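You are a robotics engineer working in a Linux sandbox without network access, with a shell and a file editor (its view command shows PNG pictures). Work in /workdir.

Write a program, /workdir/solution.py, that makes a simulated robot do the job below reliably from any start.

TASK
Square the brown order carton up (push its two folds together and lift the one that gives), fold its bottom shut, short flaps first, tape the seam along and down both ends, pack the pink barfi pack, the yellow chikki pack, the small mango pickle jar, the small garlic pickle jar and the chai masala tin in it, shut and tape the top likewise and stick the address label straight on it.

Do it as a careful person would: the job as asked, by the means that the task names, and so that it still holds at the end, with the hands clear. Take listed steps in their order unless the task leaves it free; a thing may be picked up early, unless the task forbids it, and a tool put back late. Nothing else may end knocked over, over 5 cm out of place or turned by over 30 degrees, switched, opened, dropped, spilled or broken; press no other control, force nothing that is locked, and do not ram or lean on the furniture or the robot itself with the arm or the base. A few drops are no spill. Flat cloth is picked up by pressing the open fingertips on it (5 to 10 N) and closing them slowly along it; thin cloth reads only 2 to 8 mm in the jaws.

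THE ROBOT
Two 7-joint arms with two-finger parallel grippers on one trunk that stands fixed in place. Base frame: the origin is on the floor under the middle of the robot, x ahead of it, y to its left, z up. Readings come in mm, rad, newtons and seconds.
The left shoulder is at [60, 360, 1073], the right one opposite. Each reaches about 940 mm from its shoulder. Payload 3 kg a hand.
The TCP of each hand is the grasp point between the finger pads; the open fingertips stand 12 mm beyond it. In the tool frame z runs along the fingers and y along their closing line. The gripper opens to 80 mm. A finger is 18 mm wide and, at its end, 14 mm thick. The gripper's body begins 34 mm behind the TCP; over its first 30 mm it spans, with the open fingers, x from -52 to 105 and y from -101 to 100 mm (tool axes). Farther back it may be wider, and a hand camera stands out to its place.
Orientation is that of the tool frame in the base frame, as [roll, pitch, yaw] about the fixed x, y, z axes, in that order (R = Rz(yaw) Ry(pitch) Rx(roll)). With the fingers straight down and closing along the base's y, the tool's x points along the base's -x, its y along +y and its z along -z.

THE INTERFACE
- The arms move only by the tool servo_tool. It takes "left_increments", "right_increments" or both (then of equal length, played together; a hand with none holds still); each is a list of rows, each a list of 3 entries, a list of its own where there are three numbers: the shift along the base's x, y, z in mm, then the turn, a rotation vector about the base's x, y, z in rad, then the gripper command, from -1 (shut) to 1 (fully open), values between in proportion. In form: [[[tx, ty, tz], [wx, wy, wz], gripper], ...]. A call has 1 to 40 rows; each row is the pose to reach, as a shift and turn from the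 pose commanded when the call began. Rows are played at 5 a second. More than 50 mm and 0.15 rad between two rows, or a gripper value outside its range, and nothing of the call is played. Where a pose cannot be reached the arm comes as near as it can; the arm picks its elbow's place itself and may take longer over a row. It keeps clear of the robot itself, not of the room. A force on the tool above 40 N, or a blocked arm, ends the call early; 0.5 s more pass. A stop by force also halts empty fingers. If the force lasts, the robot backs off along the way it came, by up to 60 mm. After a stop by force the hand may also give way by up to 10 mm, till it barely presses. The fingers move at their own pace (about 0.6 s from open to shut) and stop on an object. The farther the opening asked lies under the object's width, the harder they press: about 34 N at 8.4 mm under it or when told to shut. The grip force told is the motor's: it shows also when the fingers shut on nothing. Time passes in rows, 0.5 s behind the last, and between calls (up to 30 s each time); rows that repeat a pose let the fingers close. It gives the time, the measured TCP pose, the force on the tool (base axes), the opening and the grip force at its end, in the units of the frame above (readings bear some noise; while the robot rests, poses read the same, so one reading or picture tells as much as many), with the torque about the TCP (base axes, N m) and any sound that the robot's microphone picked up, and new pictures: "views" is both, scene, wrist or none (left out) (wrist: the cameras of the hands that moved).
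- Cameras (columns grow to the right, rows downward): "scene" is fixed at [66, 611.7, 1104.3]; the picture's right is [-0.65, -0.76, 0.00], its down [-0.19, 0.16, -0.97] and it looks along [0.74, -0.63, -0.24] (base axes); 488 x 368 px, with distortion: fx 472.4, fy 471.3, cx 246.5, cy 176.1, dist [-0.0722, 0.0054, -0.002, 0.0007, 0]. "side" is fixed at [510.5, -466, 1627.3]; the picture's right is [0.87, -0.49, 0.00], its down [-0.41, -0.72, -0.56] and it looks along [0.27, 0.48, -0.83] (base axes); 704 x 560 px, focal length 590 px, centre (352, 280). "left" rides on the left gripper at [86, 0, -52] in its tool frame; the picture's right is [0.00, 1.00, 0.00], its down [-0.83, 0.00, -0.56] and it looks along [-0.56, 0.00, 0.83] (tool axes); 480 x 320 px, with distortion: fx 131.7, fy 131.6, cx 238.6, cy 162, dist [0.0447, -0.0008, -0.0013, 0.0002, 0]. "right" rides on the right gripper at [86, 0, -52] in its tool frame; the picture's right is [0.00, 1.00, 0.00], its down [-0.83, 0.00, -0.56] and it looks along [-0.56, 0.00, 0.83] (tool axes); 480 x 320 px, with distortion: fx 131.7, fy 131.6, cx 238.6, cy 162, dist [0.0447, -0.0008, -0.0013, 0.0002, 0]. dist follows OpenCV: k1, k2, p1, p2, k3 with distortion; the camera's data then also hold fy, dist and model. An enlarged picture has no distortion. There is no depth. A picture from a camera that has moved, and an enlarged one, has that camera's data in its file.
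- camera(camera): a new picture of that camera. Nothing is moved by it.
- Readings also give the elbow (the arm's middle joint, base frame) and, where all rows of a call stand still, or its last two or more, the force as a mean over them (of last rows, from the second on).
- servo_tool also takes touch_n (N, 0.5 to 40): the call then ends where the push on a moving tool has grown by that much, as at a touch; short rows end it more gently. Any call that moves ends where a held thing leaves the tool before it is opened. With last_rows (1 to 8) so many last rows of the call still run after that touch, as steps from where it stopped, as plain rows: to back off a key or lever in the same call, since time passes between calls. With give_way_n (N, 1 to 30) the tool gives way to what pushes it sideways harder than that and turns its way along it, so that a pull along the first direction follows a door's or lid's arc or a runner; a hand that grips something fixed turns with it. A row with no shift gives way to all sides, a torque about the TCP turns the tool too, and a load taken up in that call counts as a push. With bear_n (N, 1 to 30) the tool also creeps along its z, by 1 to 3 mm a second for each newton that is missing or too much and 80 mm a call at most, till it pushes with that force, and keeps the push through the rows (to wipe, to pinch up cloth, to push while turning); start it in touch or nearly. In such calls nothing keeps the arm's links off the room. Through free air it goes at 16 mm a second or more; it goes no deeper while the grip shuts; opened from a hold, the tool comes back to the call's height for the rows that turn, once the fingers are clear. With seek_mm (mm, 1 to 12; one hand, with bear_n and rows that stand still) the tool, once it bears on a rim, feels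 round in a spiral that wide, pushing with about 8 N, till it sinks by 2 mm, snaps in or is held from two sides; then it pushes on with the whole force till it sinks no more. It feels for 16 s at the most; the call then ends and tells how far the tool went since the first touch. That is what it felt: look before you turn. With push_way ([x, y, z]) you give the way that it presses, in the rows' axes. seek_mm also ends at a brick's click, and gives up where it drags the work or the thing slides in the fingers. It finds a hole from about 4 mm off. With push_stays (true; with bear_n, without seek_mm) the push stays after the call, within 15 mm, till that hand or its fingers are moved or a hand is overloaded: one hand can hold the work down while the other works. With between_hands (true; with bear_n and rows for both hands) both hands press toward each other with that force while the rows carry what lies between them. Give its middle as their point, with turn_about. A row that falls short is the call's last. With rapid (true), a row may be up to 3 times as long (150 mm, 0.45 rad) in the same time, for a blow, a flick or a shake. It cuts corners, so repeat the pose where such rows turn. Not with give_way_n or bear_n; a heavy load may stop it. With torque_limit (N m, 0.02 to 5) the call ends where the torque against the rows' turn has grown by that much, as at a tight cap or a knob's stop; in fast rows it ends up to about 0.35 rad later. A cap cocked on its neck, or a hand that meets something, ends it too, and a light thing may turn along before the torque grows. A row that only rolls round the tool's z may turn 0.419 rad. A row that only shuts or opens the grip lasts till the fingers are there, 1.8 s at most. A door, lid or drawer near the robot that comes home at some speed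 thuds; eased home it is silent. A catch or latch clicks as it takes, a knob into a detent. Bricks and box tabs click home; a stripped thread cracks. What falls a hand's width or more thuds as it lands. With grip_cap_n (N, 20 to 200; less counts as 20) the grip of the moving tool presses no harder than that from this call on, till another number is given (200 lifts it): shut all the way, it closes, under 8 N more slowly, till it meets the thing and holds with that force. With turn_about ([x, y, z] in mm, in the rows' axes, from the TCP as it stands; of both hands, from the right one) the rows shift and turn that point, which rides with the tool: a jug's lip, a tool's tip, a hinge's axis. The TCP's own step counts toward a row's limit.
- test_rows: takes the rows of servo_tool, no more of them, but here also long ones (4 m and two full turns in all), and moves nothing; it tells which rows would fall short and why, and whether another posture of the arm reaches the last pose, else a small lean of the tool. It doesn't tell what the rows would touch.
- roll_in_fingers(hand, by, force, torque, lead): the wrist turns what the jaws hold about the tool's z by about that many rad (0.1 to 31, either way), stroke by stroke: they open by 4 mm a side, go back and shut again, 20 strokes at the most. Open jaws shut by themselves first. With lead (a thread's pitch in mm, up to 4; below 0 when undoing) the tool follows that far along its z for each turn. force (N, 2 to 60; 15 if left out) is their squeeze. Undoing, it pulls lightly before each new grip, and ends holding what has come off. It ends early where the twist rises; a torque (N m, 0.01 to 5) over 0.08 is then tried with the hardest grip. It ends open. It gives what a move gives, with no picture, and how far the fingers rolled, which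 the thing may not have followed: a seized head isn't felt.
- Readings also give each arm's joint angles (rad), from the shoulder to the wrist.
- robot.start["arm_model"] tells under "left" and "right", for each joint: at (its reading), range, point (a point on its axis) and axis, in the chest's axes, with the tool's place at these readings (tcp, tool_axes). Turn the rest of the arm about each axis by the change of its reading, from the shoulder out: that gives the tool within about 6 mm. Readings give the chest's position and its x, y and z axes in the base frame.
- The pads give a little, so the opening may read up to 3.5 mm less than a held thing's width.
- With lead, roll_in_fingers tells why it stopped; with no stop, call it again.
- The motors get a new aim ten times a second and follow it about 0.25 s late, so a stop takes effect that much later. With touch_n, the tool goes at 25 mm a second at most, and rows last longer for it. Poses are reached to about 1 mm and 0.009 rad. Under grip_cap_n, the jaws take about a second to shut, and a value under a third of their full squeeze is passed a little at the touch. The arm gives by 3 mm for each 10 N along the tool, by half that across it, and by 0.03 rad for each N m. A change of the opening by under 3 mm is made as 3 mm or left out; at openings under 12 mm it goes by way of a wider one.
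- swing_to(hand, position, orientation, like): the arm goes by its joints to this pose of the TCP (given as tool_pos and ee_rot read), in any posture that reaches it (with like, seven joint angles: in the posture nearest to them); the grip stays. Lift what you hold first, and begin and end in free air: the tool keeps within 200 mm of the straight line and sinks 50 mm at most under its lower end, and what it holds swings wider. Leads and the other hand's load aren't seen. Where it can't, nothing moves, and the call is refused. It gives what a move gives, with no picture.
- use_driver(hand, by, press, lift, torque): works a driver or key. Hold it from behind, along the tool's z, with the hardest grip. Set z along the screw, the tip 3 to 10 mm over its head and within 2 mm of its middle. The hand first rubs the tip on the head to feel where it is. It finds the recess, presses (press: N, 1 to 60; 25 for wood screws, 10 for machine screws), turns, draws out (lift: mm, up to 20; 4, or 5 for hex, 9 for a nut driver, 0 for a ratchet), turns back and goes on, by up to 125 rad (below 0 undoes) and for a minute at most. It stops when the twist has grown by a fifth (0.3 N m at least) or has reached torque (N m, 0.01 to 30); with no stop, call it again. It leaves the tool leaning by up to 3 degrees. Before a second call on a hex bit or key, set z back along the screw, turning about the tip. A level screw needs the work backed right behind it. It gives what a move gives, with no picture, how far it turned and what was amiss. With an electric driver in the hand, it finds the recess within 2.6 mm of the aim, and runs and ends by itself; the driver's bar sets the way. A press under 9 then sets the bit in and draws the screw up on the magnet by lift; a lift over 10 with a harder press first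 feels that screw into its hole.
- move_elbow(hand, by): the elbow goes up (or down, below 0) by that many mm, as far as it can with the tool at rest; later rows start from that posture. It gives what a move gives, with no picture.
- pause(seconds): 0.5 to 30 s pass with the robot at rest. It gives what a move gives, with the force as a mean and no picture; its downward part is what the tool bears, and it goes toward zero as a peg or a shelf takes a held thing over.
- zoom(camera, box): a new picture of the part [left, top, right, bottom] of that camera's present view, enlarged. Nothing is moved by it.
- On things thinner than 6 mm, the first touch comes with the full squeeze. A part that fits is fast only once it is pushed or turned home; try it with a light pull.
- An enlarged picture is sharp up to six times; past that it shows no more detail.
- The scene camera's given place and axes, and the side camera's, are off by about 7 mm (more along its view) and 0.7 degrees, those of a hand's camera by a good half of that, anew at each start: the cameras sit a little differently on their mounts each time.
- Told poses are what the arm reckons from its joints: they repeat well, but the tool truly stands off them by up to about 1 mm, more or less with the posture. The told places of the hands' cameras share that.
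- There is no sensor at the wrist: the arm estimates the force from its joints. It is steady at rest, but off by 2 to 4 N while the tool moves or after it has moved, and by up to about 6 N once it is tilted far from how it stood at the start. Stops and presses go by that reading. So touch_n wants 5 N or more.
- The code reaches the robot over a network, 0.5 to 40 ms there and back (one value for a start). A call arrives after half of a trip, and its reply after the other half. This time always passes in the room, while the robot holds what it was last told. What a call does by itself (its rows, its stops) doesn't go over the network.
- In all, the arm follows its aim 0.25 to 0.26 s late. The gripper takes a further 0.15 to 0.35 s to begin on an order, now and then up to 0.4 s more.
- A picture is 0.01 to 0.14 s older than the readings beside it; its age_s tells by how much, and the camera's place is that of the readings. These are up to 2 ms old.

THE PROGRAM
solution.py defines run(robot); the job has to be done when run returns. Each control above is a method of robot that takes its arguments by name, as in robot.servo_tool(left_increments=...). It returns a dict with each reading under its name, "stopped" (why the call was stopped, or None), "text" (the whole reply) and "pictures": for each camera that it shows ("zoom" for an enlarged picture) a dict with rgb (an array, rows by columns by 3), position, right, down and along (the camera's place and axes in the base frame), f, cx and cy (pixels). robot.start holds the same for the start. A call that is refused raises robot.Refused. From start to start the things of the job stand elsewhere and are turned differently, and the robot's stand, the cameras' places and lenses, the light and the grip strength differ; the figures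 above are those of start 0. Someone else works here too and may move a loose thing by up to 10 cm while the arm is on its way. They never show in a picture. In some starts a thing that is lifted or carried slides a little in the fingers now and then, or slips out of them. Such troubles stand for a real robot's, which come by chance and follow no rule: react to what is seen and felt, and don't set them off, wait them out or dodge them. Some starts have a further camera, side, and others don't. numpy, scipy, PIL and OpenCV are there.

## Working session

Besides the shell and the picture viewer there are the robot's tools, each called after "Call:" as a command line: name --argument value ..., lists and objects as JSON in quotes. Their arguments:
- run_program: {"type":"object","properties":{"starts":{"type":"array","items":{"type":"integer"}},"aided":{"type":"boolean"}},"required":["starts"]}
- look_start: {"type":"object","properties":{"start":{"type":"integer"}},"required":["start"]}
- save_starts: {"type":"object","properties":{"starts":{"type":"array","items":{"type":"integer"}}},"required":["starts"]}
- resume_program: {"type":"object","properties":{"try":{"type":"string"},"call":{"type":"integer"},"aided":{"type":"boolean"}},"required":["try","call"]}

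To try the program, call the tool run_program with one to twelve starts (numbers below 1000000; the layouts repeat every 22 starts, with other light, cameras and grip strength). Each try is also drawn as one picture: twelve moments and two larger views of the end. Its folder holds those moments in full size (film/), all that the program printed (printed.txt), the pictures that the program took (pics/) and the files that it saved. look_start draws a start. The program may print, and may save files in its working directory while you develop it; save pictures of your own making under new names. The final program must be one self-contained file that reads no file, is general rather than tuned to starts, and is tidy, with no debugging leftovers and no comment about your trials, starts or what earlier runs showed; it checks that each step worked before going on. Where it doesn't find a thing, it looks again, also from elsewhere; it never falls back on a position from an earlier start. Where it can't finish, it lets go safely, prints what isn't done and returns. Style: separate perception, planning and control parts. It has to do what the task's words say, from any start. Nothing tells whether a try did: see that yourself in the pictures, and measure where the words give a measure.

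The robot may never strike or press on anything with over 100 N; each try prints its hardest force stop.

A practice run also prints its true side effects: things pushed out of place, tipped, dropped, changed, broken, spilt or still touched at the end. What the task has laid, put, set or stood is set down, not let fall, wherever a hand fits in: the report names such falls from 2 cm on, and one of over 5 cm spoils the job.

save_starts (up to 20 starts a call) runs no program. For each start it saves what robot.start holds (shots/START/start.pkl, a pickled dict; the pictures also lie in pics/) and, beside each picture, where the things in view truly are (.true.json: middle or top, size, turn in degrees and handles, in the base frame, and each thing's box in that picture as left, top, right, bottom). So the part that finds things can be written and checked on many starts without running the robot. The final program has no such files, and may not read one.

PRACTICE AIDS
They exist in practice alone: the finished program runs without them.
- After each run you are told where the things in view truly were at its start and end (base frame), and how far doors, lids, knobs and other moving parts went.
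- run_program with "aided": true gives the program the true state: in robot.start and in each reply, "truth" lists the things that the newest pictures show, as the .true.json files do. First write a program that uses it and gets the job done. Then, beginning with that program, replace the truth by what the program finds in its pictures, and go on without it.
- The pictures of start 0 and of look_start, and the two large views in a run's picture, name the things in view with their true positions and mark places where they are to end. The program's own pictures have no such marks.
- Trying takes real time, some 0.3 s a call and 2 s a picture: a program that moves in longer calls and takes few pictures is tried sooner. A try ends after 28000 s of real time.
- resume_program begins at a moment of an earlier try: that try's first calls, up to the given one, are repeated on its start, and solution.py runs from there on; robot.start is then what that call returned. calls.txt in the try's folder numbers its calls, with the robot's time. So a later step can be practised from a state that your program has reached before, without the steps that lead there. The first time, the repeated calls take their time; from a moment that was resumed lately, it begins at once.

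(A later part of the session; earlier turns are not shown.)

```bash
cd /workdir; cat src/a_head.py src/c_find.py
```

```text
"""Makes up, packs, seals and labels the brown order carton.

Lengths are in mm, angles in degrees, forces in N, all in the base frame unless a
carton frame is named (x along the seam away from the robot, y to its left, z up).
The file has four parts: shapes, perception, planning and control; the job comes last.
"""
import contextlib
import itertools
from dataclasses import dataclass, field, replace

import cv2
import numpy as np
from scipy.optimize import least_squares
from scipy.spatial.transform import Rotation

# ======================================================================== shapes

X, Y, Z = np.eye(3)
HANDS = ("left", "right")
SIDE = {"left": 1, "right": -1}

TABLE = 740.0                       # height of the table's top
BOARD = 3.5                         # thickness of the card
HALF_LONG, HALF_WIDE = 120.0, 85.0  # inside of the carton
HALF_HIGH = 50.0                    # middle of the walls to the long flaps' hinges
FLAP = 86.0
FAR, LEFT, NEAR, RIGHT = range(4)   # order of a carton's flaps


class Trouble(Exception):
    """A step didn't go as it should."""


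def vec(*values):
    return np.array(values, float)


def unit(v):
    return np.asarray(v, float) / np.linalg.norm(v)


def sind(angle):
    return np.sin(np.radians(angle))


def cosd(angle):
    return np.cos(np.radians(angle))


def rot(axis, angle):
    return Rotation.from_rotvec(unit(axis) * np.radians(angle)).as_matrix()


def turn_between(a, b):
    """Rotation vector (rad) that takes orientation a to b."""
    return Rotation.from_matrix(b @ a.T).as_rotvec()


def wrap(angle, period=360.0):
    return (angle + period / 2) % period - period / 2


def frame(z, x):
    """Orientation with the given z axis and its x axis as near to x as can be."""
    z = unit(z)
    x = unit(x - z * (x @ z))
    return np.column_stack([x, np.cross(z, x), z])


def block(xs, ys, zs):
    return np.array(list(itertools.product(xs, ys, zs)), float)


def drum(x, y, radius, zs, sides=24):
    angles = np.arange(sides) * 360 / sides
    return np.array([(x + radius * cosd(a), y + radius * sind(a), z) for z in zs for a in angles])


@dataclass
class Pose:
    """Where a hand's TCP is, how the hand is turned, and its opening (None: as it is)."""
    point: np.ndarray
    axes: np.ndarray
    width: float = None

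    def shifted(self, shift):
        return replace(self, point=self.point + shift)

    def raised(self, height):
        return self.shifted(height * Z)

    def opened(self, width):
        return replace(self, width=width)


@dataclass
class Place:
    """A frame on the table: its origin and its turn about the vertical."""
    x: float
    y: float
    yaw: float

    @property
    def xy(self):
        return vec(self.x, self.y)

    @property
    def axes(self):
        return rot(Z, self.yaw)

    def world(self, points):
        return np.asarray(points, float) @ self.axes.T + vec(self.x, self.y, TABLE)

    def local(self, points):
        return (np.asarray(points, float) - vec(self.x, self.y, TABLE)) @ self.axes

    def pose(self, point, axes, width=None, about=(0, 0, 0)):
        """The pose that has the point about (in the tool frame) at that point of this frame."""
        return Pose(self.world(point - axes @ vec(*about)), self.axes @ axes, width)

    def shifted(self, x=0.0, y=0.0, yaw=0.0):
        return Place(*self.world((x, y, 0))[:2], self.yaw + yaw)

    def toward(self, other, share):
        return Place(*(self.xy + (other.xy - self.xy) * share), self.yaw + (other.yaw - self.yaw) * share)

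    def off(self, other):
        """Distance to another place; a degree counts as 2 mm."""
        return float(np.hypot(np.linalg.norm(self.xy - other.xy), 2 * (self.yaw - other.yaw)))


LYING = np.column_stack([Y, Z, X])
STANDING = np.eye(3)
ON_END = rot(Y, 90)


@dataclass
class Carton:
    """The carton, placed by the middle of its walls. Flap angles run from 0 (open) to 90 (shut)."""
    place: Place
    stance: np.ndarray
    skew: float = 90.0              # angle between the walls; about 2 when flat
    upper: np.ndarray = field(default_factory=lambda: np.zeros(4))
    lower: float = 0.0

    def panels(self):
        """Walls and flaps as convex parts, about the middle of the walls."""
        along, across = HALF_LONG * X, HALF_WIDE * vec(-cosd(self.skew), sind(self.skew), 0)
        walls, flaps = [], []
        for side, (middle, half) in enumerate(((along, across), (across, -along),
                                               (-along, -across), (-across, along))):
            way = unit(half)
            out = vec(way[1], -way[0], 0)
            length = np.linalg.norm(half)
            hinge = HALF_HIGH - (0 if side in (LEFT, RIGHT) else BOARD)
            walls.append(middle + block((-length, length), (0, BOARD), (-hinge, hinge)) @ [way, out, Z])
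            for end, angle in ((1, self.upper[side]), (-1, self.lower)):
                tip = end * Z * cosd(angle) - out * sind(angle)
                face = out * cosd(angle) + end * Z * sind(angle)
                sheet = block((BOARD - length, length - BOARD), (0, BOARD), (0, FLAP))
                flaps.append(middle + end * hinge * Z + sheet @ [way, face, tip])
        return np.array(walls + flaps) @ self.stance.T

    def with_flap(self, side, angle):
        return replace(self, upper=np.where(np.arange(4) == side, angle, self.upper))

    @property
    def middle(self):
        """Height of the middle of the walls over the table."""
        return -self.panels()[..., 2].min()

    @property
    def rim(self):
        """Height of the upper long flaps' hinges over the table."""
        return self.middle + HALF_HIGH

    @property
    def top(self):
        """Height of the shut upper flaps over the table."""
        return self.rim + BOARD

    def parts(self):
        panels = self.panels()
        return list(self.place.world(panels - panels[..., 2].min() * Z))


@dataclass(eq=False)
class Thing:
    """A rigid thing on the table: convex parts in its own frame, and the colour it is known by."""
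    name: str
    colour: str
    shape: list
    place: Place = None

    @property
    def size(self):
        return np.ptp(np.vstack(self.shape), axis=0)

    @property
    def is_round(self):
        return len(self.shape[0]) > 8 and np.isclose(*self.size[:2])

    @property
    def is_tipped(self):
        """Each of the goods should stand on its broadest face."""
        return self.size[2] > min(self.size)

    @property
    def is_gun(self):
        return len(self.shape) > 1

    def parts(self):
        return [self.place.world(part) for part in self.shape]


def cuboid(length, width, height):
    return block((-length / 2, length / 2), (-width / 2, width / 2), (0, height))


def pack(name, colour, *size):
    return Thing(name, colour, [cuboid(*size)])


def jar(name, colour, height):
    return Thing(name, colour, [drum(0, 0, 27, (0, height))])


def job_things():
    """The goods in the order of packing, the tape gun (about its grip point) and the label."""
    goods = [jar("mango pickle jar", "orange", 43), jar("chai masala tin", "green", 42),
             pack("barfi pack", "pink", 100, 55, 36), pack("chikki pack", "yellow", 90, 50, 30),
             jar("garlic pickle jar", "red", 43)]
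    gun = Thing("tape gun", "red", [block((-105, 26), (-11, 11), (18, 40)), drum(84, 27, 54, (5, 53)),
                                    drum(190, -33, 12, (2, 56), 12)])
    label = Thing("address label", "white", [block((-57, 57), (-38, 38), (74.8, 75))])
    return goods, gun, label


def lies(thing):
    """One of the goods as it should stand, and in the other ways that it can lie."""
    low, middle, high = sorted(thing.size.round(3))
    if len(thing.shape[0]) > 8:
        standing = drum(0, 0, high / 2, (0, low))
        shapes = standing, standing[:, ::-1] + vec(-low, 0, high) / 2
    else:
        shapes = cuboid(high, middle, low), cuboid(low, middle, high), cuboid(high, low, middle)
    return [replace(thing, shape=[shape]) for shape in shapes]


def overturned(gun):
    """The tape gun with its side plate up."""
    return replace(gun, colour="grey", shape=[part * (1, -1, -1) + 56 * Z for part in gun.shape])


def feeder_under(label):
    return Thing("label feeder", "dark", [block((-33, 85), (-60, 60), (0, 75))], label.place)


def evidence(views, colour, points):
    """How well points show a colour, as the mean over the views that hold them."""
    total, count = 0.0, 0.0
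    for view in views:
        pixels = view.project(points)
        held = view.holds(pixels)
        total, count = total + held * view.read(view.shows(colour), pixels), count + held
    return total / np.maximum(count, 1)


def search(views, marks, around, spans, step, turn):
    """The place near a given one where the marks, (colour, points, weight) each, are seen best."""
    for steps in ((step, step, turn), (step / 3, step / 3, turn / 3)):
        xs, ys, yaws = (np.arange(-int(span / s), int(span / s) + 1) * s for span, s in zip(spans, steps))
        shifts = block(xs, ys, [0])
        scores = np.array([sum(weight * evidence(views, colour, around.shifted(yaw=yaw).world(points) + shifts[:, None]).mean(axis=1)
                               for colour, points, weight in marks) for yaw in yaws])
        scores -= 1e-4 * (np.linalg.norm(shifts, axis=1) + np.abs(yaws)[:, None])
        i, j = np.unravel_index(np.argmax(scores), scores.shape)
        around = Place(*(around.xy + shifts[j, :2]), around.yaw + yaws[i])
        spans = (step, step, min(turn, spans[2]))
    return around, scores[i, j]


def border(half_x, half_y, height, count=4):
    """Points along a level rectangle."""
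    along = np.linspace(-1, 1, count)
    return np.unique(np.vstack([block(along, (-1, 1), [1]), block((-1, 1), along, [1])]), axis=0) * (half_x, half_y, height)


def marks_of(thing):
    """Where a thing shows its colour from above, and where beside it that colour ends."""
    top = np.vstack(thing.shape)[:, 2].max()
    if thing.is_gun:
        handle = [("red", block(np.linspace(-100, -10, 6), [0], [40]), 0.3), ("red", block((-90, -50), (-32, 32), [40]), -0.25)]
        if thing.colour == "grey":
            plate = np.vstack([block((15, 65, 110), (-35, 8), [top]), [(145, 5, top), (175, 22, top)]])
            return handle + [("grey", plate, 0.4), ("grey", block((20, 160), (-65, 50), [0]), -0.4),
                             ("orange", drum(84, -27, 46, [51], 12)[7:12], 0.25), ("red", block((74, 94), [-54], [51]), 0.1)]
        hub = drum(84, 27, 28, [53], 8)
        return handle + [("red", hub, 0.4), ("grey", hub, -0.4), ("orange", drum(84, 27, 46, [53], 8), 0.35)]
    if thing.is_round:
        return [(thing.colour, np.vstack([drum(0, 0, r, [top], 8) for r in (13, 22)]), 1.0),
                (thing.colour, drum(0, 0, 42, [top], 12), -1.0)]
    x, y = thing.size[:2] / 2
    return [(thing.colour, border(x - 5, y - 5, top, 5), 1.0), (thing.colour, border(x + 12, y + 12, top, 5), -0.8)]


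def find_thing(views, thing, around, spans):
    """The place of a thing within the spans (x, y, yaw) about a place, or None."""
    spans = (*spans[:2], 0 if thing.is_round else spans[2])
    place, score = search(views, marks_of(thing), around, spans, 12, 12)
    if score < (0.7 if thing.is_gun and len(views) > 1 else 0.3):       # half a gun looks alike on either side
        return None
    matched, found = fit_thing(views, replace(thing, place=place), (8, 8, 6 if spans[2] else 0.1), (8, 4, 2))
    return found.place if matched > 0.35 else None


def fit_thing(views, thing, spread, reaches):
    """The share of a thing's outline that can be matched near its place, and the thing as it then lies."""
    colours = ("white", "not white") if thing.colour == "white" else ("not table", "table")
    values, errors, matched = fit_outline(lambda v: replace(thing, place=Place(*v)).parts(),
                                          (*thing.place.xy, thing.place.yaw), spread, views, *colours, 5, reaches)
    place = Place(*values[:2], thing.place.yaw if thing.is_round else values[2])
    return matched * (errors[:2].max() < 2), replace(thing, place=place)


def find_gun_on_edge(views, around):
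    """The place of a tape gun that stands with its roll upright, or None."""
    tread = np.array([(84 + 54 * sind(angle), y, 60 + 54 * cosd(angle)) for angle in (-40, -15, 15, 40) for y in (-14, 14)])
    marks = [("red", block(np.linspace(-80, 0, 5), [0], [35]), 0.4), ("red", block((-70, -30), (-35, 35), [35]), -0.3),
             ("orange", tread, 0.6), ("orange", tread * (1, 4, 1), -0.3)]
    place, score = search(views, marks, around, (216, 216, 180), 12, 12)
    return place if score > 0.75 else None


def find_fallen(views, thing, span):
    """One of the goods as it lies after a fall, so far from its place at the most; or None."""
    spots = [search(views, marks_of(lie), thing.place, (span, span, 0 if lie.is_round else 84), 12, 12) for lie in lies(thing)]
    spot, score = max(spots, key=lambda spot: spot[1])
    if score < 0.2:
        return None
    guesses = [replace(lie, place=replace(spot, yaw=turn)) for lie in lies(thing)
               for turn in ((thing.place.yaw,) if lie.is_round else range(-90, 90, 30))]
    matched, found = max((fit_thing(views, guess, (15, 15, 15), (16, 8, 4, 2)) for guess in guesses), key=lambda fit: fit[0])
    return found if matched > 0.35 else None


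def print_is_up(view, thing):
    """The top of each of the goods bears print; its underside shows no more than a sheen, or pickle through glass."""
    spots = block(np.linspace(-1, 1, 41), np.linspace(-1, 1, 41), [3])
    spots = spots[np.hypot(*spots.T[:2]) < 1] * thing.size / 3
    logs = np.log(view.read(view.rgb, view.project(thing.place.world(spots))) + 20)
    x, y, level = spots.T
    smooth = np.column_stack([level, x, y, x * x, x * y, y * y])
    return (logs - smooth @ np.linalg.lstsq(smooth, logs, rcond=None)[0]).std(axis=0).max() > 0.1


def find_packed(view, thing, carton):
    """The place of one of the goods on the carton's floor, or None. Its colour is told from that of the card round it."""
    walls = view.project(carton.place.world(border(HALF_LONG, HALF_WIDE, 50, 9)))
    inside = cv2.fillConvexPoly(np.zeros(view.light.shape, np.float32), cv2.convexHull(walls.astype(np.int32)), 1)
    card = unit(np.median(view.tint[inside > 0], axis=0))
    along, across = view.tint @ card, view.tint @ (-card[1], card[0])
    hue, (low, high) = np.degrees(np.arctan2(across, along)), HUE_FROM_CARD[thing.colour]
    bright = view.light + np.maximum(view.tint[..., 0], 0)
    bright -= np.median(bright[inside > 0])
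    unlike = ramp(np.hypot(across, np.maximum(along - 0.62, 0)), 0.06, 0.11) * ramp(bright, -1, -0.8)
    unlike = np.maximum(unlike, ramp(bright, 0.5, 0.7))
    vivid = ramp(np.hypot(along, across) / COLOURS[thing.colour][1][0], 0.6, 0.75)
    view.maps[thing.colour] = (inside * unlike * vivid * (hue > low) * (hue < high)).astype(np.float32)
    lifted = replace(thing, shape=[part + 2 * BOARD * Z for part in thing.shape])
    place, score = search([view], marks_of(lifted), carton.place.shifted(yaw=90), (126, 108, 0 if thing.is_round else 84), 9, 12)
    return place if score > 0.6 else None


def find_label(views, label, carton):
    """The place of the label on the shut carton's top, or None."""
    lying = replace(label, shape=[part + (carton.top - part[:, 2].max()) * Z for part in label.shape])
    return find_thing(views, lying, carton.place, (72, 72, 24))


def carton_marks(carton):
    """Points spread over the carton's panels, in its place's frame."""
    corners = carton.place.local(np.array(carton.parts())).reshape(-1, 2, 2, 2, 3).mean(axis=2)
    shares = np.array([(1 - s, s) for s in (0.06, 0.5, 0.94)])
    points = np.einsum("ia,jb,pabk->pijk", shares, shares, corners).reshape(-1, 3)
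    return [("card", points, 1.0), ("table", points, -0.5)]


def calibrate(views, cameras):
    """Finds the flat carton in views of both hands, and with it how their cameras sit."""
    flat = Carton(Place(700, -40, 0), LYING, skew=2)
    place, score = search(views, carton_marks(flat), flat.place, (160, 160, 30), 20, 6)

    def build(values):
        for camera, mount in zip(cameras, values[3:].reshape(-1, 6)):
            camera.mount = mount
        return replace(flat, place=Place(*values[:3])).parts()

    values, _, matched = fit_outline(build, np.r_[place.x, place.y, place.yaw, np.zeros(12)],
                                     [30, 30, 8] + [3, 3, 3, 0.4, 0.4, 0.4] * 2, views, "card",
                                     reaches=(20, 12, 6, 3, 2))
    return replace(flat, place=Place(*values[:3])) if score > 0.6 and matched > 0.55 else None


def cover(views, carton):
    """Area of card less area of anything else, in pixels, that the carton would hide in the views."""
    total = 0.0
    for view in views:
        mask = np.zeros(view.light.shape, np.uint8)
        for pixels in view.project(np.array(carton.parts())):
            if pixels.min() > -5e3:
                cv2.fillConvexPoly(mask, cv2.convexHull((pixels * 8).astype(np.int32)), 1, shift=3)
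        rows = int(view.centre[1] + 0.33 * view.focal[1])
        total += (2 * view.shows("card")[:rows] - 1)[mask[:rows] > 0].sum()
    return total


def swing_flaps(views, carton):
    """The carton with each upper flap at the angle at which it covers the card in the views best."""
    for side in range(4):
        angles = np.r_[carton.upper[side], np.arange(-40, 91, 5)]
        scores = np.array([cover(views, carton.with_flap(side, angle)) for angle in angles])
        if scores.max() > scores[0] + 60 * len(views):
            carton = carton.with_flap(side, angles[np.argmax(scores)])
    return carton


def find_carton(views, expected):
    """The carton as it is, starting from how it is expected; None where it doesn't look like that."""
    loose_flaps, loose_walls = expected.stance is STANDING, expected.stance is LYING and expected.skew > 10
    place, score = search(views, carton_marks(expected), expected.place, (130, 130, 18), 16, 6)
    carton = replace(expected, place=place)
    spread = [10, 10, 5, 6 if loose_walls else 0.3] + [10 if loose_flaps else 1] * 4

    def build(values):
        return replace(expected, place=Place(*values[:3]), skew=values[3], upper=values[4:])

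    def refine(start, reaches):
        values, errors, matched = fit_outline(
            lambda v: build(v).parts(), np.r_[start.place.xy, start.place.yaw, start.skew, start.upper],
            spread, views, "card", "not card", reaches=reaches)
        return build(values), errors, matched

    carton, _, _ = refine(carton, (16, 8, 4))
    carton, errors, matched = refine(swing_flaps(views, carton) if loose_flaps else carton, (6, 3, 2))
    return carton if score > 0.5 and matched > 0.45 and errors[:3].max() < 1.5 else None


def find_carton_among(views, guesses):
    """The carton as the guess that suits the views best makes it out, or None."""
    guesses = guesses + [replace(guess, skew=skew) for guess in guesses if guess.stance is LYING for skew in (2, 18, 35, 55, 75)]
    found = [carton for carton in (find_carton(views, guess) for guess in guesses) if carton]
    return max(found, key=lambda carton: cover(views, carton), default=None)
```

```bash
cd /workdir; cat src/d_plan.py
```

```text
# ====================================================================== planning
# A station is a dict of poses, by hand, that are to be reached at the same time.

TIPS = (0, 0, 12)                   # the fingertips in the tool frame
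LENS = (86, 0, -52)                 # the hand's camera
SNUG = 21                           # so far along the tape gun's handle, a finger lies against its roll
ROLLER = (SNUG - 190, -33, -2)      # the gun's roller when it is held there
DOWN = frame(-Z, -X)                # fingers down, camera toward the robot
CAMERA_LEFT, CAMERA_RIGHT = rot(Z, -90) @ DOWN, rot(Z, 90) @ DOWN
TABLE_TOP = Place(0, 0, 0)
REST = {"left": TABLE_TOP.pose((520, 300, 340), CAMERA_LEFT), "right": TABLE_TOP.pose((520, -380, 340), CAMERA_RIGHT)}
POSTURE = {hand: vec(0.1 * side, -0.27, 0, 2.33, 0, 1.07, -1.55) for hand, side in SIDE.items()}
LANE = 29.5                         # how far off the seam a hand fits in the carton, camera and all
LABEL_ASIDE = -43                   # the label goes beside the seam
BUTT = -88                          # so far along it, the handle's end is held
PITCHES = (0, 15, 22, 30, 36)       # of the fingers that take one of the goods
PEEL = 38                           # pitch of the fingers that take the label
HAND_BODY = np.vstack([
    block((-19, 0, 19), np.linspace(-100, 100, 15), (-34, -58, -83, -108)),
    block((-52, -29), (-17, 17), (-44, -80)),
    [(x, y, z) for x, z in ((100, -51), (113, -70), (93, -84), (80, -64)) for y in (-12, 12)],
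    drum(0, 0, 45, (-110, -145, -180, -215, -250), 12)])


def hand_points(pose):
    half = (80 if pose.width is None else pose.width) / 2
    fingers = [(x, side * (half + y), z) for side in (-1, 1) for x in (-9, 9)
               for y, z in ((0, 12), (14, 12), (14, -6), (26, -25))]
    return np.vstack([fingers, HAND_BODY]) @ pose.axes.T + pose.point


def footprint(carton, place):
    half = carton.panels().reshape(-1, 3).max(axis=0)
    return place.world(border(half[0], half[1], 0, 15))


def as_thing(carton, place):
    """The carton at a place as one solid block."""
    corners = carton.panels().reshape(-1, 3)
    half, height = corners.max(axis=0), np.ptp(corners[:, 2])
    return Thing("carton", "card", [block((-half[0], half[0]), (-half[1], half[1]), (0, height))], place)


def clearance(points, things):
    """Least distance from points to the things, each part of which counts as a solid column."""
    points, least = points[points[:, 2] < TABLE + 300], 100.0
    for thing in things if len(points) else ():
        local = thing.place.local(points)
        for part in thing.shape:
            low, high = part.min(axis=0), part.max(axis=0)
            away, half = np.abs(local - (low + high) / 2)[:, :2], (high - low)[:2] / 2
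            if len(part) > 8:
                beside = np.linalg.norm(away, axis=1) - half[0]
            else:
                beside = (away - half).max(axis=1)
            least = min(least, np.maximum(beside, local[:, 2] - high[2]).min())
    return least


def reach_to_spare(hand, pose):
    """How much farther the arm could stretch."""
    fingers = pose.axes[:, 2]
    wrist = pose.point - 207 * fingers - vec(60, 360 * SIDE[hand], 1073)
    return 700 - np.linalg.norm(wrist - 88 * unit(wrist - fingers * (wrist @ fingers)))


def within_reach(hand, pose, spare=20):
    """The pose, drawn back toward the robot as far as the arm needs."""
    while reach_to_spare(hand, pose) < spare:
        pose = pose.shifted(-5 * X)
    return pose


def over(hand, pose, height, share=1):
    """The pose raised by a share of the way to a height, and drawn back if the arm needs that."""
    rise = share * (height - pose.point[2])
    return within_reach(hand, pose.raised(rise), 5) if rise > 0 else pose


def room(stations, things):
    """The least that is to spare at these stations, in reach or to the things."""
    poses = [entry for station in stations for entry in station.items()]
    return min(min(reach_to_spare(*entry) for entry in poses) + 5,
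               clearance(np.vstack([hand_points(pose) for _, pose in poses]), things))


def choose(options, room_of, enough=10):
    """The first option that has room enough, else the one with the most."""
    best, most = None, -np.inf
    for option in options:
        spare = room_of(option)
        if spare >= enough:
            return option
        if spare > most:
            best, most = option, spare
    if most < 0:
        raise Trouble("there is no room for the hands")
    return best


def places(xs, ys, yaws, near):
    """A grid of places, those nearest to a given one first."""
    return sorted((Place(*values) for values in block(xs, ys, yaws)), key=near.off)


def looking(target, heading, back, height):
    """The pose from which the camera sees a target along a heading, from so far back and so high over it."""
    place = Place(target[0], target[1], heading)
    pitch = np.degrees(np.arctan2(back, height)) - 17
    return place.pose((-back, 0, target[2] - TABLE + height), rot(Y, -pitch) @ DOWN, about=LENS)


def survey_stations(higher):
    """Views of the whole table from both hands."""
    spots = (((600, 280, 320, 0), (600, -60, 290, 0)), ((690, 300, 320, -90), (700, -60, 220, 170)),
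             ((680, 120, 260, -90), (690, -230, 260, 90)), ((700, -20, 220, -180), (650, -400, 310, 0)),
             ((600, 0, 290, 0), (790, -330, 310, 0)))
    return [{hand: TABLE_TOP.pose(spot[:3], rot(Z, spot[3]) @ DOWN).raised(higher) for hand, spot in zip(HANDS, pair)}
            for pair in spots]


def carton_views(carton):
    """Stations from which both hands see the carton: the usual one, then others."""
    top = np.vstack(carton.parts())[:, 2].max()
    middle = vec(*carton.place.xy, (TABLE + top) / 2)
    height = max(top + 200, TABLE + 330) - middle[2]
    return [{hand: within_reach(hand, looking(middle, heading + turn, 230, height + lift))
             for hand, heading in zip(HANDS, (-76, 99))} for turn, lift in ((0, 0), (25, 40), (-15, 80))]


def thing_views(hand, thing, others, missed=0, fallen=False):
    """Poses from which a hand sees a thing; they are higher and from other sides after each time that it was missed."""
    corners = np.vstack(thing.parts())
    top = vec(*(corners.min(axis=0) + corners.max(axis=0))[:2] / 2, corners[:, 2].max())
    sights = {"tape gun": ((0, 120, 220), (70, 90, 220)), "address label": ((0, 160, 170), (50, 140, 190))}.get(
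        thing.name, ((180, 0, 200), (-35, 130, 150), (-150, 130, 150))[:3 if missed or fallen else 1])
    poses = [looking(top, heading, back, height + 45 * missed) for heading, back, height in sights]
    return [choose((within_reach(hand, pose.raised(up)) for up in range(0, 200, 15)),
                   lambda pose: clearance(hand_points(pose), others), 20) for pose in poses]


def folds_pushed(base, angle, gap=0):
    """Both hands at the folds of the lying carton, whose lower wall is at base, with its walls at that angle."""
    def ease(angles, values):
        return np.interp(angle, angles, values)

    press = ease((2, 10, 20, 35, 90), (14, 11, 5, 1.5, 1)) - gap
    heave = ease((12, 30, 65, 80), (0, 1.8, 1.8, 0))
    fold = HALF_LONG * Y + rot(X, -heave) @ vec(0, -2 * (HALF_LONG + HALF_WIDE * cosd(angle)) - BOARD * sind(angle),
                                                BOARD + 2 * HALF_WIDE * sind(angle))
    lean = ease((40, 65), (0, 14))
    axes = rot(X, -lean) @ CAMERA_LEFT
    tip, stub = axes @ vec(-9, 0, 12), axes @ vec(-52, 0, -44)
    height = 2 + 18 * sind(lean) - tip[2] + ease((72, 85), (0, 6))
    slant = angle + heave
    aside = max(ease((2, 45), (-1.5, 2.5)) - tip[1],
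                (BOARD - (height + stub[2] - BOARD) * cosd(slant)) / sind(slant) - stub[1])
    return {"left": base.pose((0, HALF_LONG + aside - press, height), axes, 48),
            "right": base.pose(fold + vec(0, press - 9, ease((2, 30), (4.5, 3))), CAMERA_RIGHT, 48)}


def wall_pushed(base, angle, below):
    """The right hand on the rising end wall of the lying carton, so far below its upper fold."""
    arm = 2 * HALF_WIDE - below
    point = vec(0, 2 - HALF_LONG - arm * cosd(angle) - BOARD * sind(angle), BOARD + arm * sind(angle))
    return base.pose(point, rot(X, 16) @ CAMERA_RIGHT, about=(-9, 0, 12))


def upper_wall_led(base, angle, gap=0):
    """The left hand pressing on the upper wall of the lying carton, with its walls at that angle."""
    press = np.interp(angle, (90, 115), (7.5, 4)) - gap
    point = vec(0, 50 - 2 * HALF_WIDE * cosd(angle), 2 * BOARD + (2 * HALF_WIDE - press) * sind(angle))
    return base.pose(point, CAMERA_LEFT, 48, TIPS)


def base_of(carton):
    return carton.place.shifted(0, HALF_WIDE * cosd(carton.skew))


def clamp(carton, target, grip, share, gap=0, lift=0):
    """Both hands holding the carton between them, that share through a quarter turn that ends at target.

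    The grip point is given from the carton's middle; the top turns away from the robot.
    """
    corners = carton.panels().reshape(-1, 3)
    half = (HALF_LONG if carton.stance is LYING else HALF_WIDE) - 3 + gap
    turn = rot(Y, 90 * share)
    point = turn @ grip + (lift - (corners @ turn.T)[:, 2].min()) * Z
    place = carton.place.toward(target, share)
    return {hand: place.pose(point + side * half * Y, turn @ frame(-side * Y, -X), 40, TIPS) for hand, side in SIDE.items()}


def turn_room(carton, target, grip, things):
    stations = [clamp(carton, target, grip, share, gap, lift)
                for share, gap, lift in ((0, 18, 0), (0, 0, 0), (0.15, 0, 12), (0.3, 0, 12), (0.6, 0, 12), (1, 18, 0))]
    return room(stations, things)


STAND_GRIP, FLIP_GRIPS = vec(0, 0, 42), (vec(0, 0, -5), vec(-38, 0, 0))


def plan_standing(carton, things):
    """Where to stand the squared carton up."""
    options = places((660, 675, 690), (-110, -95, -80, -65, -50), (0,), Place(690, -65, 0))
    return choose(options, lambda target: turn_room(carton, target, STAND_GRIP, things))


def drag_way(start, target):
    """First along x, then to the side."""
    return [replace(start, x=target.x), target]


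def plan_squaring(carton, things, may_drag):
    """Where to square the flat carton up, and how far to slide it to the right on the way."""
    def room_at(place):
        base = base_of(replace(carton, place=place))
        corner, _ = drag_way(carton.place, place)
        swept = [footprint(carton, between) for between in (corner, corner.toward(place, 0.5), place)]
        return min(room([folds_pushed(base, carton.skew, 24), folds_pushed(base, max(40, carton.skew))], things),
                   clearance(np.vstack(swept), [thing for thing in things if thing.colour != "white"]) + 6)

    def room_slid(place, slide):
        base = base_of(replace(carton, place=place)).shifted(0, -slide)
        stations = [folds_pushed(base, angle) for angle in (40, 52, 65, 90)] + [{"left": upper_wall_led(base, 131)}]
        return min(room(stations, things), turn_room(Carton(base, LYING), Place(680, base.y, 0), STAND_GRIP, things))

    def slides(place):
        return sorted(np.arange(0, 171, 12), key=lambda slide: abs(place.y + HALF_WIDE - slide + 70))[:7]

    def room_in_all(place):
        spare = room_at(place)
        return spare if spare < 0 else min(spare, max(room_slid(place, slide) for slide in slides(place)))

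    options = [carton.place]
    if may_drag:
        options += places(np.arange(592, 701, 18), np.arange(-100, -19, 16), (-12, -6, 0), replace(carton.place, yaw=0))
    place = choose(options, room_in_all)
    return place, choose(slides(place), lambda slide: room_slid(place, slide), 14)


def flap_edge(angle, half, slip):
    """Fingertips on the edge of a flap at that angle: how far from the carton's middle, how high over the hinge."""
    arm = FLAP - np.interp(angle, (30, 70), (2.5, 0))
    return (half - arm * sind(angle) + BOARD * (cosd(angle) - 0.5) + np.interp(angle, (60, 90), (0, slip)),
            arm * cosd(angle) + BOARD * sind(angle))


def on_short_flap(carton, side, angle):
    out, up = flap_edge(angle, HALF_LONG, 6) if angle <= 90 else (42, (BOARD + 64 * cosd(angle)) / sind(angle))
    lean = np.interp(angle, (20, 60), (12, 0)) if side == FAR else 0
    point = vec(out if side == FAR else -out, LANE - 9, carton.rim - BOARD + up)
    return carton.place.pose(point, rot(X, lean) @ CAMERA_RIGHT, 0, (9, 0, 12))


def on_long_flap(carton, side, angle):
    out, up = flap_edge(angle, HALF_WIDE, 12)
    sign, lean, axes = (1, 35, CAMERA_LEFT) if side == LEFT else (-1, 20, CAMERA_RIGHT)
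    up += 9 * sind(lean) * np.interp(angle, (0, 60), (0.6, 1))
    return carton.place.pose((0, sign * out, carton.rim + up), rot(X, -sign * lean) @ axes, 80, TIPS)


def pinching(carton, place):
    """The right hand on the upright right long flap of a carton at that place."""
    return place.pose((0, -HALF_WIDE - BOARD / 2, carton.rim + FLAP - 16), rot(Z, 180) @ DOWN)


def taping(carton, x, z, angle):
    """The right hand with the gun's roller at x along the seam and z over it; the gun rises at that angle."""
    return carton.place.pose((x, 0, carton.top + z), frame(Y, vec(cosd(angle), 0, sind(angle))), about=ROLLER)


def tape_ends(carton):
    """How far down the roller goes on the far and the near end, and where it stays for the cut.

    For the top, the roller keeps to the upper half of the ends; the lower half has the bottom's tape."""
    return (-42, -46, -38) if carton.lower else (-44, -52, -52)


def plan_work_place(upright, things):
    """A place where the carton can be taped and turned over and, if upright, packed."""
    def room_at(place):
        carton = Carton(place, STANDING, lower=90 * upright)
        stations = [{"right": taping(carton, 144, -55, 70)}, {"right": on_short_flap(carton, FAR, 0)}][:1 + upright]
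        if upright:
            stations += [{"left": carton.place.pose((35, -LANE, 30), CAMERA_LEFT)}]
            before = Carton(place, ON_END, upper=np.full(4, 90))
        else:
            before = replace(carton, upper=np.full(4, 90))
        return min(room(stations, things), turn_room(before, before.place, FLIP_GRIPS[upright], things),
                   clearance(footprint(carton, place), things) - 15)

    best = Place(670, -62, -20)
    return choose(places(best.x + np.arange(-20, 11, 5), best.y + np.arange(-32, 17, 8), (-24, -20), best), room_at)


def grip_height(thing):
    """The fingers reach a little way down the sides of one of the goods, and past the axis of a jar that lies."""
    height, rolls = thing.size[2], len(thing.shape[0]) > 8 and not thing.is_round
    return (height / 2 - 6 if rolls else max(height - 18, height / 2)) + TIPS[2]


def grasping(thing, place, turn, pitch=0, offset=0):
    """The left hand about one of the goods at a place: turned about the vertical, then pitched away from the robot."""
    return place.pose((offset, 0, grip_height(thing)), rot(Y, -pitch) @ rot(Z, turn) @ DOWN, thing.size[1] + 22)


def plan_grasp(thing, others, pitches):
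    """How to take one of the goods, with the first of the pitches that does: place, turn, pitch and offset."""
    if thing.is_round:
        options = [(replace(thing.place, yaw=yaw), turn, pitch, 0) for pitch in pitches
                   for yaw in (0, -30, 30, -60, 60, -90, -115) for turn in ((0,) if pitch else (-180, 0))]
    else:
        place = replace(thing.place, yaw=wrap(thing.place.yaw + 35, 180) - 35)
        options = [(place, turn, pitch, offset) for pitch in pitches
                   for offset in ((0, -15) if pitch and thing.size[0] > 80 else (0,)) for turn in (-180, 0)]

    def room_for(option):
        pose = grasping(thing, *option)
        return min(room([{"left": pose}, {"left": pose.raised(60)}], others), hand_points(pose)[:, 2].min() - TABLE)

    return choose(options, room_for, 8)


def plan_stopover(thing, others, yaw, poses_at):
    """A free place on the table for one of the goods, with room for the poses that the left hand is to take there."""
    def room_at(place):
        outline_points = place.world(border(max(thing.size[[0, 2]]) / 2, thing.size[1] / 2, 0, 6))
        return min(room([{"left": pose} for pose in poses_at(place)], others), clearance(outline_points, others))

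    own = [thing.place] if abs(wrap(thing.place.yaw - yaw)) < 10 else []
    return choose(own + places(np.arange(620, 801, 20), np.arange(180, 461, 20), (yaw,), replace(thing.place, x=760)), room_at, 14)


def tumbling(thing, place):
    """The left hand's way that takes one of the goods by an upper edge, and sets it down turned by a quarter."""
    length, width, height = thing.size
    back, down = (side / 2 if np.isclose(side, width) else min(side / 3, 22) for side in (length, height))
    first, last, high = back - length / 2, height / 2 - down, max(length, height) + 15
    spots = ((first, height - down, 57), (first, high, 57), (last, high, -33), (last, length - back + 20, -33),
             (last, length - back, -33))
    return [place.pose((x, 0, z), rot(Y, -pitch) @ rot(Z, -180) @ DOWN, width + 22) for x, z, pitch in spots]


def plan_pull(thing, others):
    """The shut fingertips on one of the goods that is hemmed in, and where they draw it."""
    def way(heading):
        place = replace(thing.place, yaw=heading)
        return [place.pose((x, 0, thing.size[2]), rot(Y, -36) @ DOWN, 0, TIPS) for x in (0, -70)]

    def room_for(heading):
        start, end = way(heading)
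        moved = np.vstack(thing.parts()) + end.point - start.point
        return min(room([{"left": start}, {"left": end}], others), clearance(moved, others) - 30)

    return way(choose((-110, -80, -140, -50, -20, 10, 40), room_for, 8))


@dataclass
class Slot:
    """Where one of the goods is set down in the carton; one set down off the middle is pushed to that end."""
    x: float
    side: int                       # 1 left of the seam, -1 right of it
    lean: float = 0

    @property
    def y(self):
        return self.side * (LANE + 52 * (1 - cosd(self.lean)) + 44 * sind(self.lean))

    def pose(self, carton, x, z, width=None, roll=0, inward=0):
        axes = rot(Y, roll) @ rot(X, self.side * self.lean) @ (CAMERA_RIGHT if self.side > 0 else CAMERA_LEFT)
        return carton.place.pose((x, self.y - self.side * inward, z), axes, width)

    def height(self, thing):
        """Of the hand when the thing stands; the short flaps don't cover the middle of the floor."""
        return grip_height(thing) + (2 * BOARD if self.x else BOARD + 1)

    def takes(self, carton, thing):
        """Whether a thing that lies in the carton can be gripped as in this slot."""
        x, y, _ = carton.place.local(thing.place.world(0 * Z))
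        askew = abs(wrap(thing.place.yaw - carton.place.yaw - 90, 180))
        return abs(x) < 28 and abs(y - self.y) < 14 and askew < 15 and not thing.is_tipped

    def way_in(self, carton):
        """Down between the flaps, swerving so that neither side of the hand lands on an edge."""
        swerves = ((250, -6), (155, -6), (135, 4), (100, 0)) if self.lean else ((250, 8), (138, 8), (120, 0))
        return [self.pose(carton, 0, z, inward=inward) for z, inward in swerves]


def plan_packing(goods):
    """The goods in order, each with its slot: two jars at the near end, the barfi at the far one, the rest between."""
    jars = sorted((thing for thing in goods if thing.is_round), key=lambda thing: -thing.place.x)
    packs = sorted((thing for thing in goods if not thing.is_round), key=lambda thing: -thing.size[0])
    return list(zip(jars[:2] + packs + jars[2:],
                    (Slot(-17, -1), Slot(-17, 1), Slot(17, 1), Slot(0, 1), Slot(0, -1, 20))))


def gun_grasp(place, along=SNUG, pitch=0, width=52):
    """The right hand about the handle of the gun at a place, with the fingers pitched toward its roller."""
    return place.pose((along, 0, 27), rot(Y, -pitch) @ DOWN, width)


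def plan_gun_rest(gun, near, others):
    """A place for the gun, the given one if that does, from which it can be taken from straight above."""
    def room_at(place):
        spare = room([{"right": gun_grasp(place, along)} for along in (8, SNUG + 5)], others)
        return spare if place is near else min(spare - 10, clearance(np.vstack(replace(gun, place=place).parts()), others) - 15)

    return choose([near] + places(np.arange(680, 801, 15), np.arange(-530, -399, 15), (0, 12), near), room_at, 2)


def plan_gun_shift(gun, target, others):
    """The hand's way with the gun to a target: just over the table, or over the label feeder if that is in between."""
    grasp = choose(((8, 0), (-10, 12), (-30, 25), (-60, 30)),
                   lambda grasp: room([{"right": gun_grasp(place, *grasp)} for place in (gun.place, target)], others))
    way = [gun.place.toward(target, share) for share in np.linspace(0, 1, 7)]
    spare = min(clearance(np.vstack(replace(gun, place=place).parts()), others) for place in way[1:-1])
    start, end = gun_grasp(gun.place, *grasp), gun_grasp(target, *grasp)
    return [start, *(gun_grasp(place, *grasp, 0).raised(10 if spare > 10 else 95) for place in way), end.raised(10).opened(0), end]


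def somersault(place):
    """The way of a hand that has the overturned gun by its butt.

    The gun is swung till it hangs past the vertical; its roller then stands while it is lowered to lie at the place.
    """
    def at(angle, pitch):
        point = vec(202 + 290 * cosd(angle), 0, 290 * sind(angle) + 28 * abs(cosd(angle)))
        return place.pose(point, rot(Y, -pitch) @ rot(Z, 180) @ DOWN)

    return [at(110, 30).raised(45), at(90, 60).raised(30),
            *(at(angle, np.interp(angle, (90, 120, 180), (60, 90, 40))) for angle in range(90, 181, 10))]


def label_held(place, point, pitch, width=None):
    """The right hand with its fingers one above the other and their tips at a point."""
    return place.pose(point, frame(vec(cosd(pitch), 0, -sind(pitch)), -Y), width, TIPS)


def label_grasp(label, bend=PEEL, width=0, depth=13):
    """The lower finger so deep under the label's free end, which it has bent up by that angle."""
    end = vec(-19 - 38 * cosd(bend), 0, 76 + 38 * sind(bend))
    return label_held(label.place, end + rot(Y, PEEL) @ vec(depth, 0, width / 2), PEEL, width)


def plan_labelling(carton, label, things):
    """A place for the shut carton that leaves the way to the label free."""
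    way = [label_grasp(label, -10, 28, depth) for depth in (13, -10, -30)]

    def room_at(place):
        return min(clearance(np.vstack([hand_points(pose) for pose in way]), [as_thing(carton, place)]),
                   clearance(footprint(carton, place), things))

    return choose([carton.place] + places((650, 670), np.arange(-60, 101, 20), (-12, 0), carton.place), room_at, 15)
```

```bash
cd /workdir; sed -n 294,434p src/f_job.py
```

```text
    def fold_short_flaps(self):
        """They spring back, so each is pressed well into the carton for a while."""
        for side, hand, idle in ((FAR, "right", "left"), (NEAR, "left", "right")):
            if self.carton.upper[side] < 45:
                self.arms.rest(idle)
                self.lead_flap(hand, on_short_flap, side, 120)
                self.arms.wait(20)
                self.arms.go(hand, self.arms.aim[hand].raised(90), step=15)
                self.look(upper=self.carton.with_flap(side, 70).upper)
        if min(self.carton.upper[[FAR, NEAR]]) < 45:
            raise Trouble("a short flap doesn't stay down")

    def swing_round(self):
        """Draws the carton by a long flap to where its seam can be taped."""
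        arms, carton = self.arms, self.carton
        target = plan_work_place(False, self.things())
        arms.rest("left")
        arms.travel({"right": pinching(carton, carton.place).raised(45).opened(32)})
        arms.go("right", pinching(carton, carton.place), step=12, hold=1)
        arms.grip("right", 0)
        arms.go("right", *(pinching(carton, carton.place.toward(target, share)).raised(1) for share in np.linspace(0, 1, 10)),
                step=10, turn=4.5, hold=2)
        arms.go("right", pinching(carton, target), step=3, hold=1)
        arms.grip("right", 32)
        self.look(place=target)
        if self.carton.place.off(target) > 18:
            raise Trouble("the carton didn't follow")

    def fold_long_flaps(self):
        arms = self.arms
        if self.carton.upper[LEFT] < 30:
            holding = self.carton.place.pose((0, -52, self.carton.rim + 0.5), CAMERA_RIGHT, 80, TIPS)
            arms.rest("left")
            arms.travel({"right": holding.raised(63)}, step=25)
            arms.go("right", holding, step=6, hold=1)
            self.lead_flap("left", on_long_flap, LEFT, 60)
            arms.go("right", *(holding.shifted(self.carton.place.axes @ (0, -out, up)) for out, up in ((0, 38), (14, 55), (20, 118))),
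                    step=15)
            self.finish_long_flap("left", LEFT)
        if self.carton.upper[RIGHT] < 30:
            arms.rest("left")
            self.lead_flap("right", on_long_flap, RIGHT, 60)
            self.finish_long_flap("right", RIGHT)
        if min(self.carton.upper[[LEFT, RIGHT]]) < 30:
            raise Trouble("a long flap doesn't stay over the short ones")

    def finish_long_flap(self, hand, side):
        self.arms.go(hand, *(on_long_flap(self.carton, side, angle) for angle in (70, 80, 90)), step=8)
        self.arms.wait(10)
        self.arms.go(hand, *(on_long_flap(self.carton, side, angle) for angle in (70, 50, 40)),
                     on_long_flap(self.carton, side, 35).raised(40), step=15)
        self.look(upper=np.maximum(self.carton.with_flap(side, 48).upper, (85, -90, 85, -90)))

    def hold_down(self, pose):
        """The left hand presses the long flaps shut, and stays."""
        self.arms.go("left", pose.raised(2), step=8)
        self.arms.bear("left", 25, push_stays=True)

    def tape(self):
        arms = self.arms
        if not self.tape_laid:
            pressing = self.carton.place.pose((-80, 0, self.carton.top), DOWN, 80, TIPS)
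            arms.rest("right")
            arms.travel({"left": pressing.raised(80)})
            self.hold_down(pressing)
            self.look(["right"], upper=np.full(4, 90.0))
            self.carton.upper[:] = 90
            self.take_gun()
            self.tape_far_end()
            self.tape_laid = self.tape_seam() & self.tape_near_end()
            self.release_seam()
            arms.go("right", taping(self.carton, -170, 60, 130), taping(self.carton, -100, 100, 130), step=25)
            self.put_back("right")
            if not self.tape_laid:
                raise Trouble("the tape didn't run on in one piece")
        self.look()
        self.tape_laid = False
        if min(self.carton.upper[[LEFT, RIGHT]]) < 80:
            raise Trouble("the tape doesn't hold the seam")

    def locate_gun(self):
        """A gun that has fallen on its other side is turned over again."""
        try:
            self.locate(self.gun, "right")
        except Trouble:
            self.turn_over(overturned(self.gun))
            self.locate(self.gun, "right")

    def turn_over(self, gun):
        arms = self.arms
        self.locate(gun, "right")
        grasp, free = gun_grasp(gun.place, BUTT, 30), Place(645, -520, 90)
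        way = somersault(free)
        arms.travel({"right": grasp.raised(70)}, LOW)
        self.descend("right", grasp)
        self.seize(self.gun, "right", grasp)
        arms.lift(["right"], CLEAR, step=20)
        arms.go("right", *way[:-1], step=15, turn=5)
        self.release("right", way[-1].opened(52))
        arms.go("right", arms.aim["right"].raised(70), step=20)
        self.gun.place = free

    def shift_gun(self, target):
        """Moves the gun just over the table; leaning, the hand reaches farther than it does for taping."""
        arms, gun = self.arms, self.gun
        start, *way, end = plan_gun_shift(gun, target, self.obstacles(but=gun))
        arms.travel({"right": start.raised(70)}, LOW)
        self.descend("right", start)
        self.seize(gun, "right", start)
        arms.go("right", *way, step=8, turn=3)
        self.release("right", end)
        arms.go("right", arms.aim["right"].raised(70), step=20)
        gun.place = target
        self.locate(gun, "right")

    def return_gun(self):
        self.locate_gun()
        if self.gun.place.off(self.gun_home) > 25:
            self.arms.rest("left")
            self.shift_gun(self.gun_home)
        if self.gun.place.off(self.gun_home) > 25:
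            raise Trouble("the tape gun isn't in its place")

    def take_gun(self):
        """The fingers slide up to the roll, which keeps the gun from twisting out of them on the far end."""
        arms, gun = self.arms, self.gun
        self.locate_gun()
        self.gun_home = self.gun_home or gun.place
        rest = plan_gun_rest(gun, self.gun_home, self.obstacles(but=gun))
        if plan_gun_rest(gun, gun.place, self.obstacles(but=gun)) is not gun.place:
            self.shift_gun(rest)
        self.approach(gun, "right", gun_grasp(gun.place, 8).raised(70), LOW)
        self.descend("right", gun_grasp(gun.place, 8))
        arms.grip("right", 27)
        arms.go("right", gun_grasp(gun.place, SNUG + 5, width=27), step=3, hold=2)
        self.seize(gun, "right", gun_grasp(rest, SNUG + 5))
        arms.lift(["right"], TABLE + 277, step=20)

    def roll(self, *spots, step=5):
        """Leads the gun's roller through spots: along the seam, over the top, and the gun's angle."""
        self.arms.go("right", *(taping(self.carton, *spot) for spot in spots), step=step, hold=1)
```

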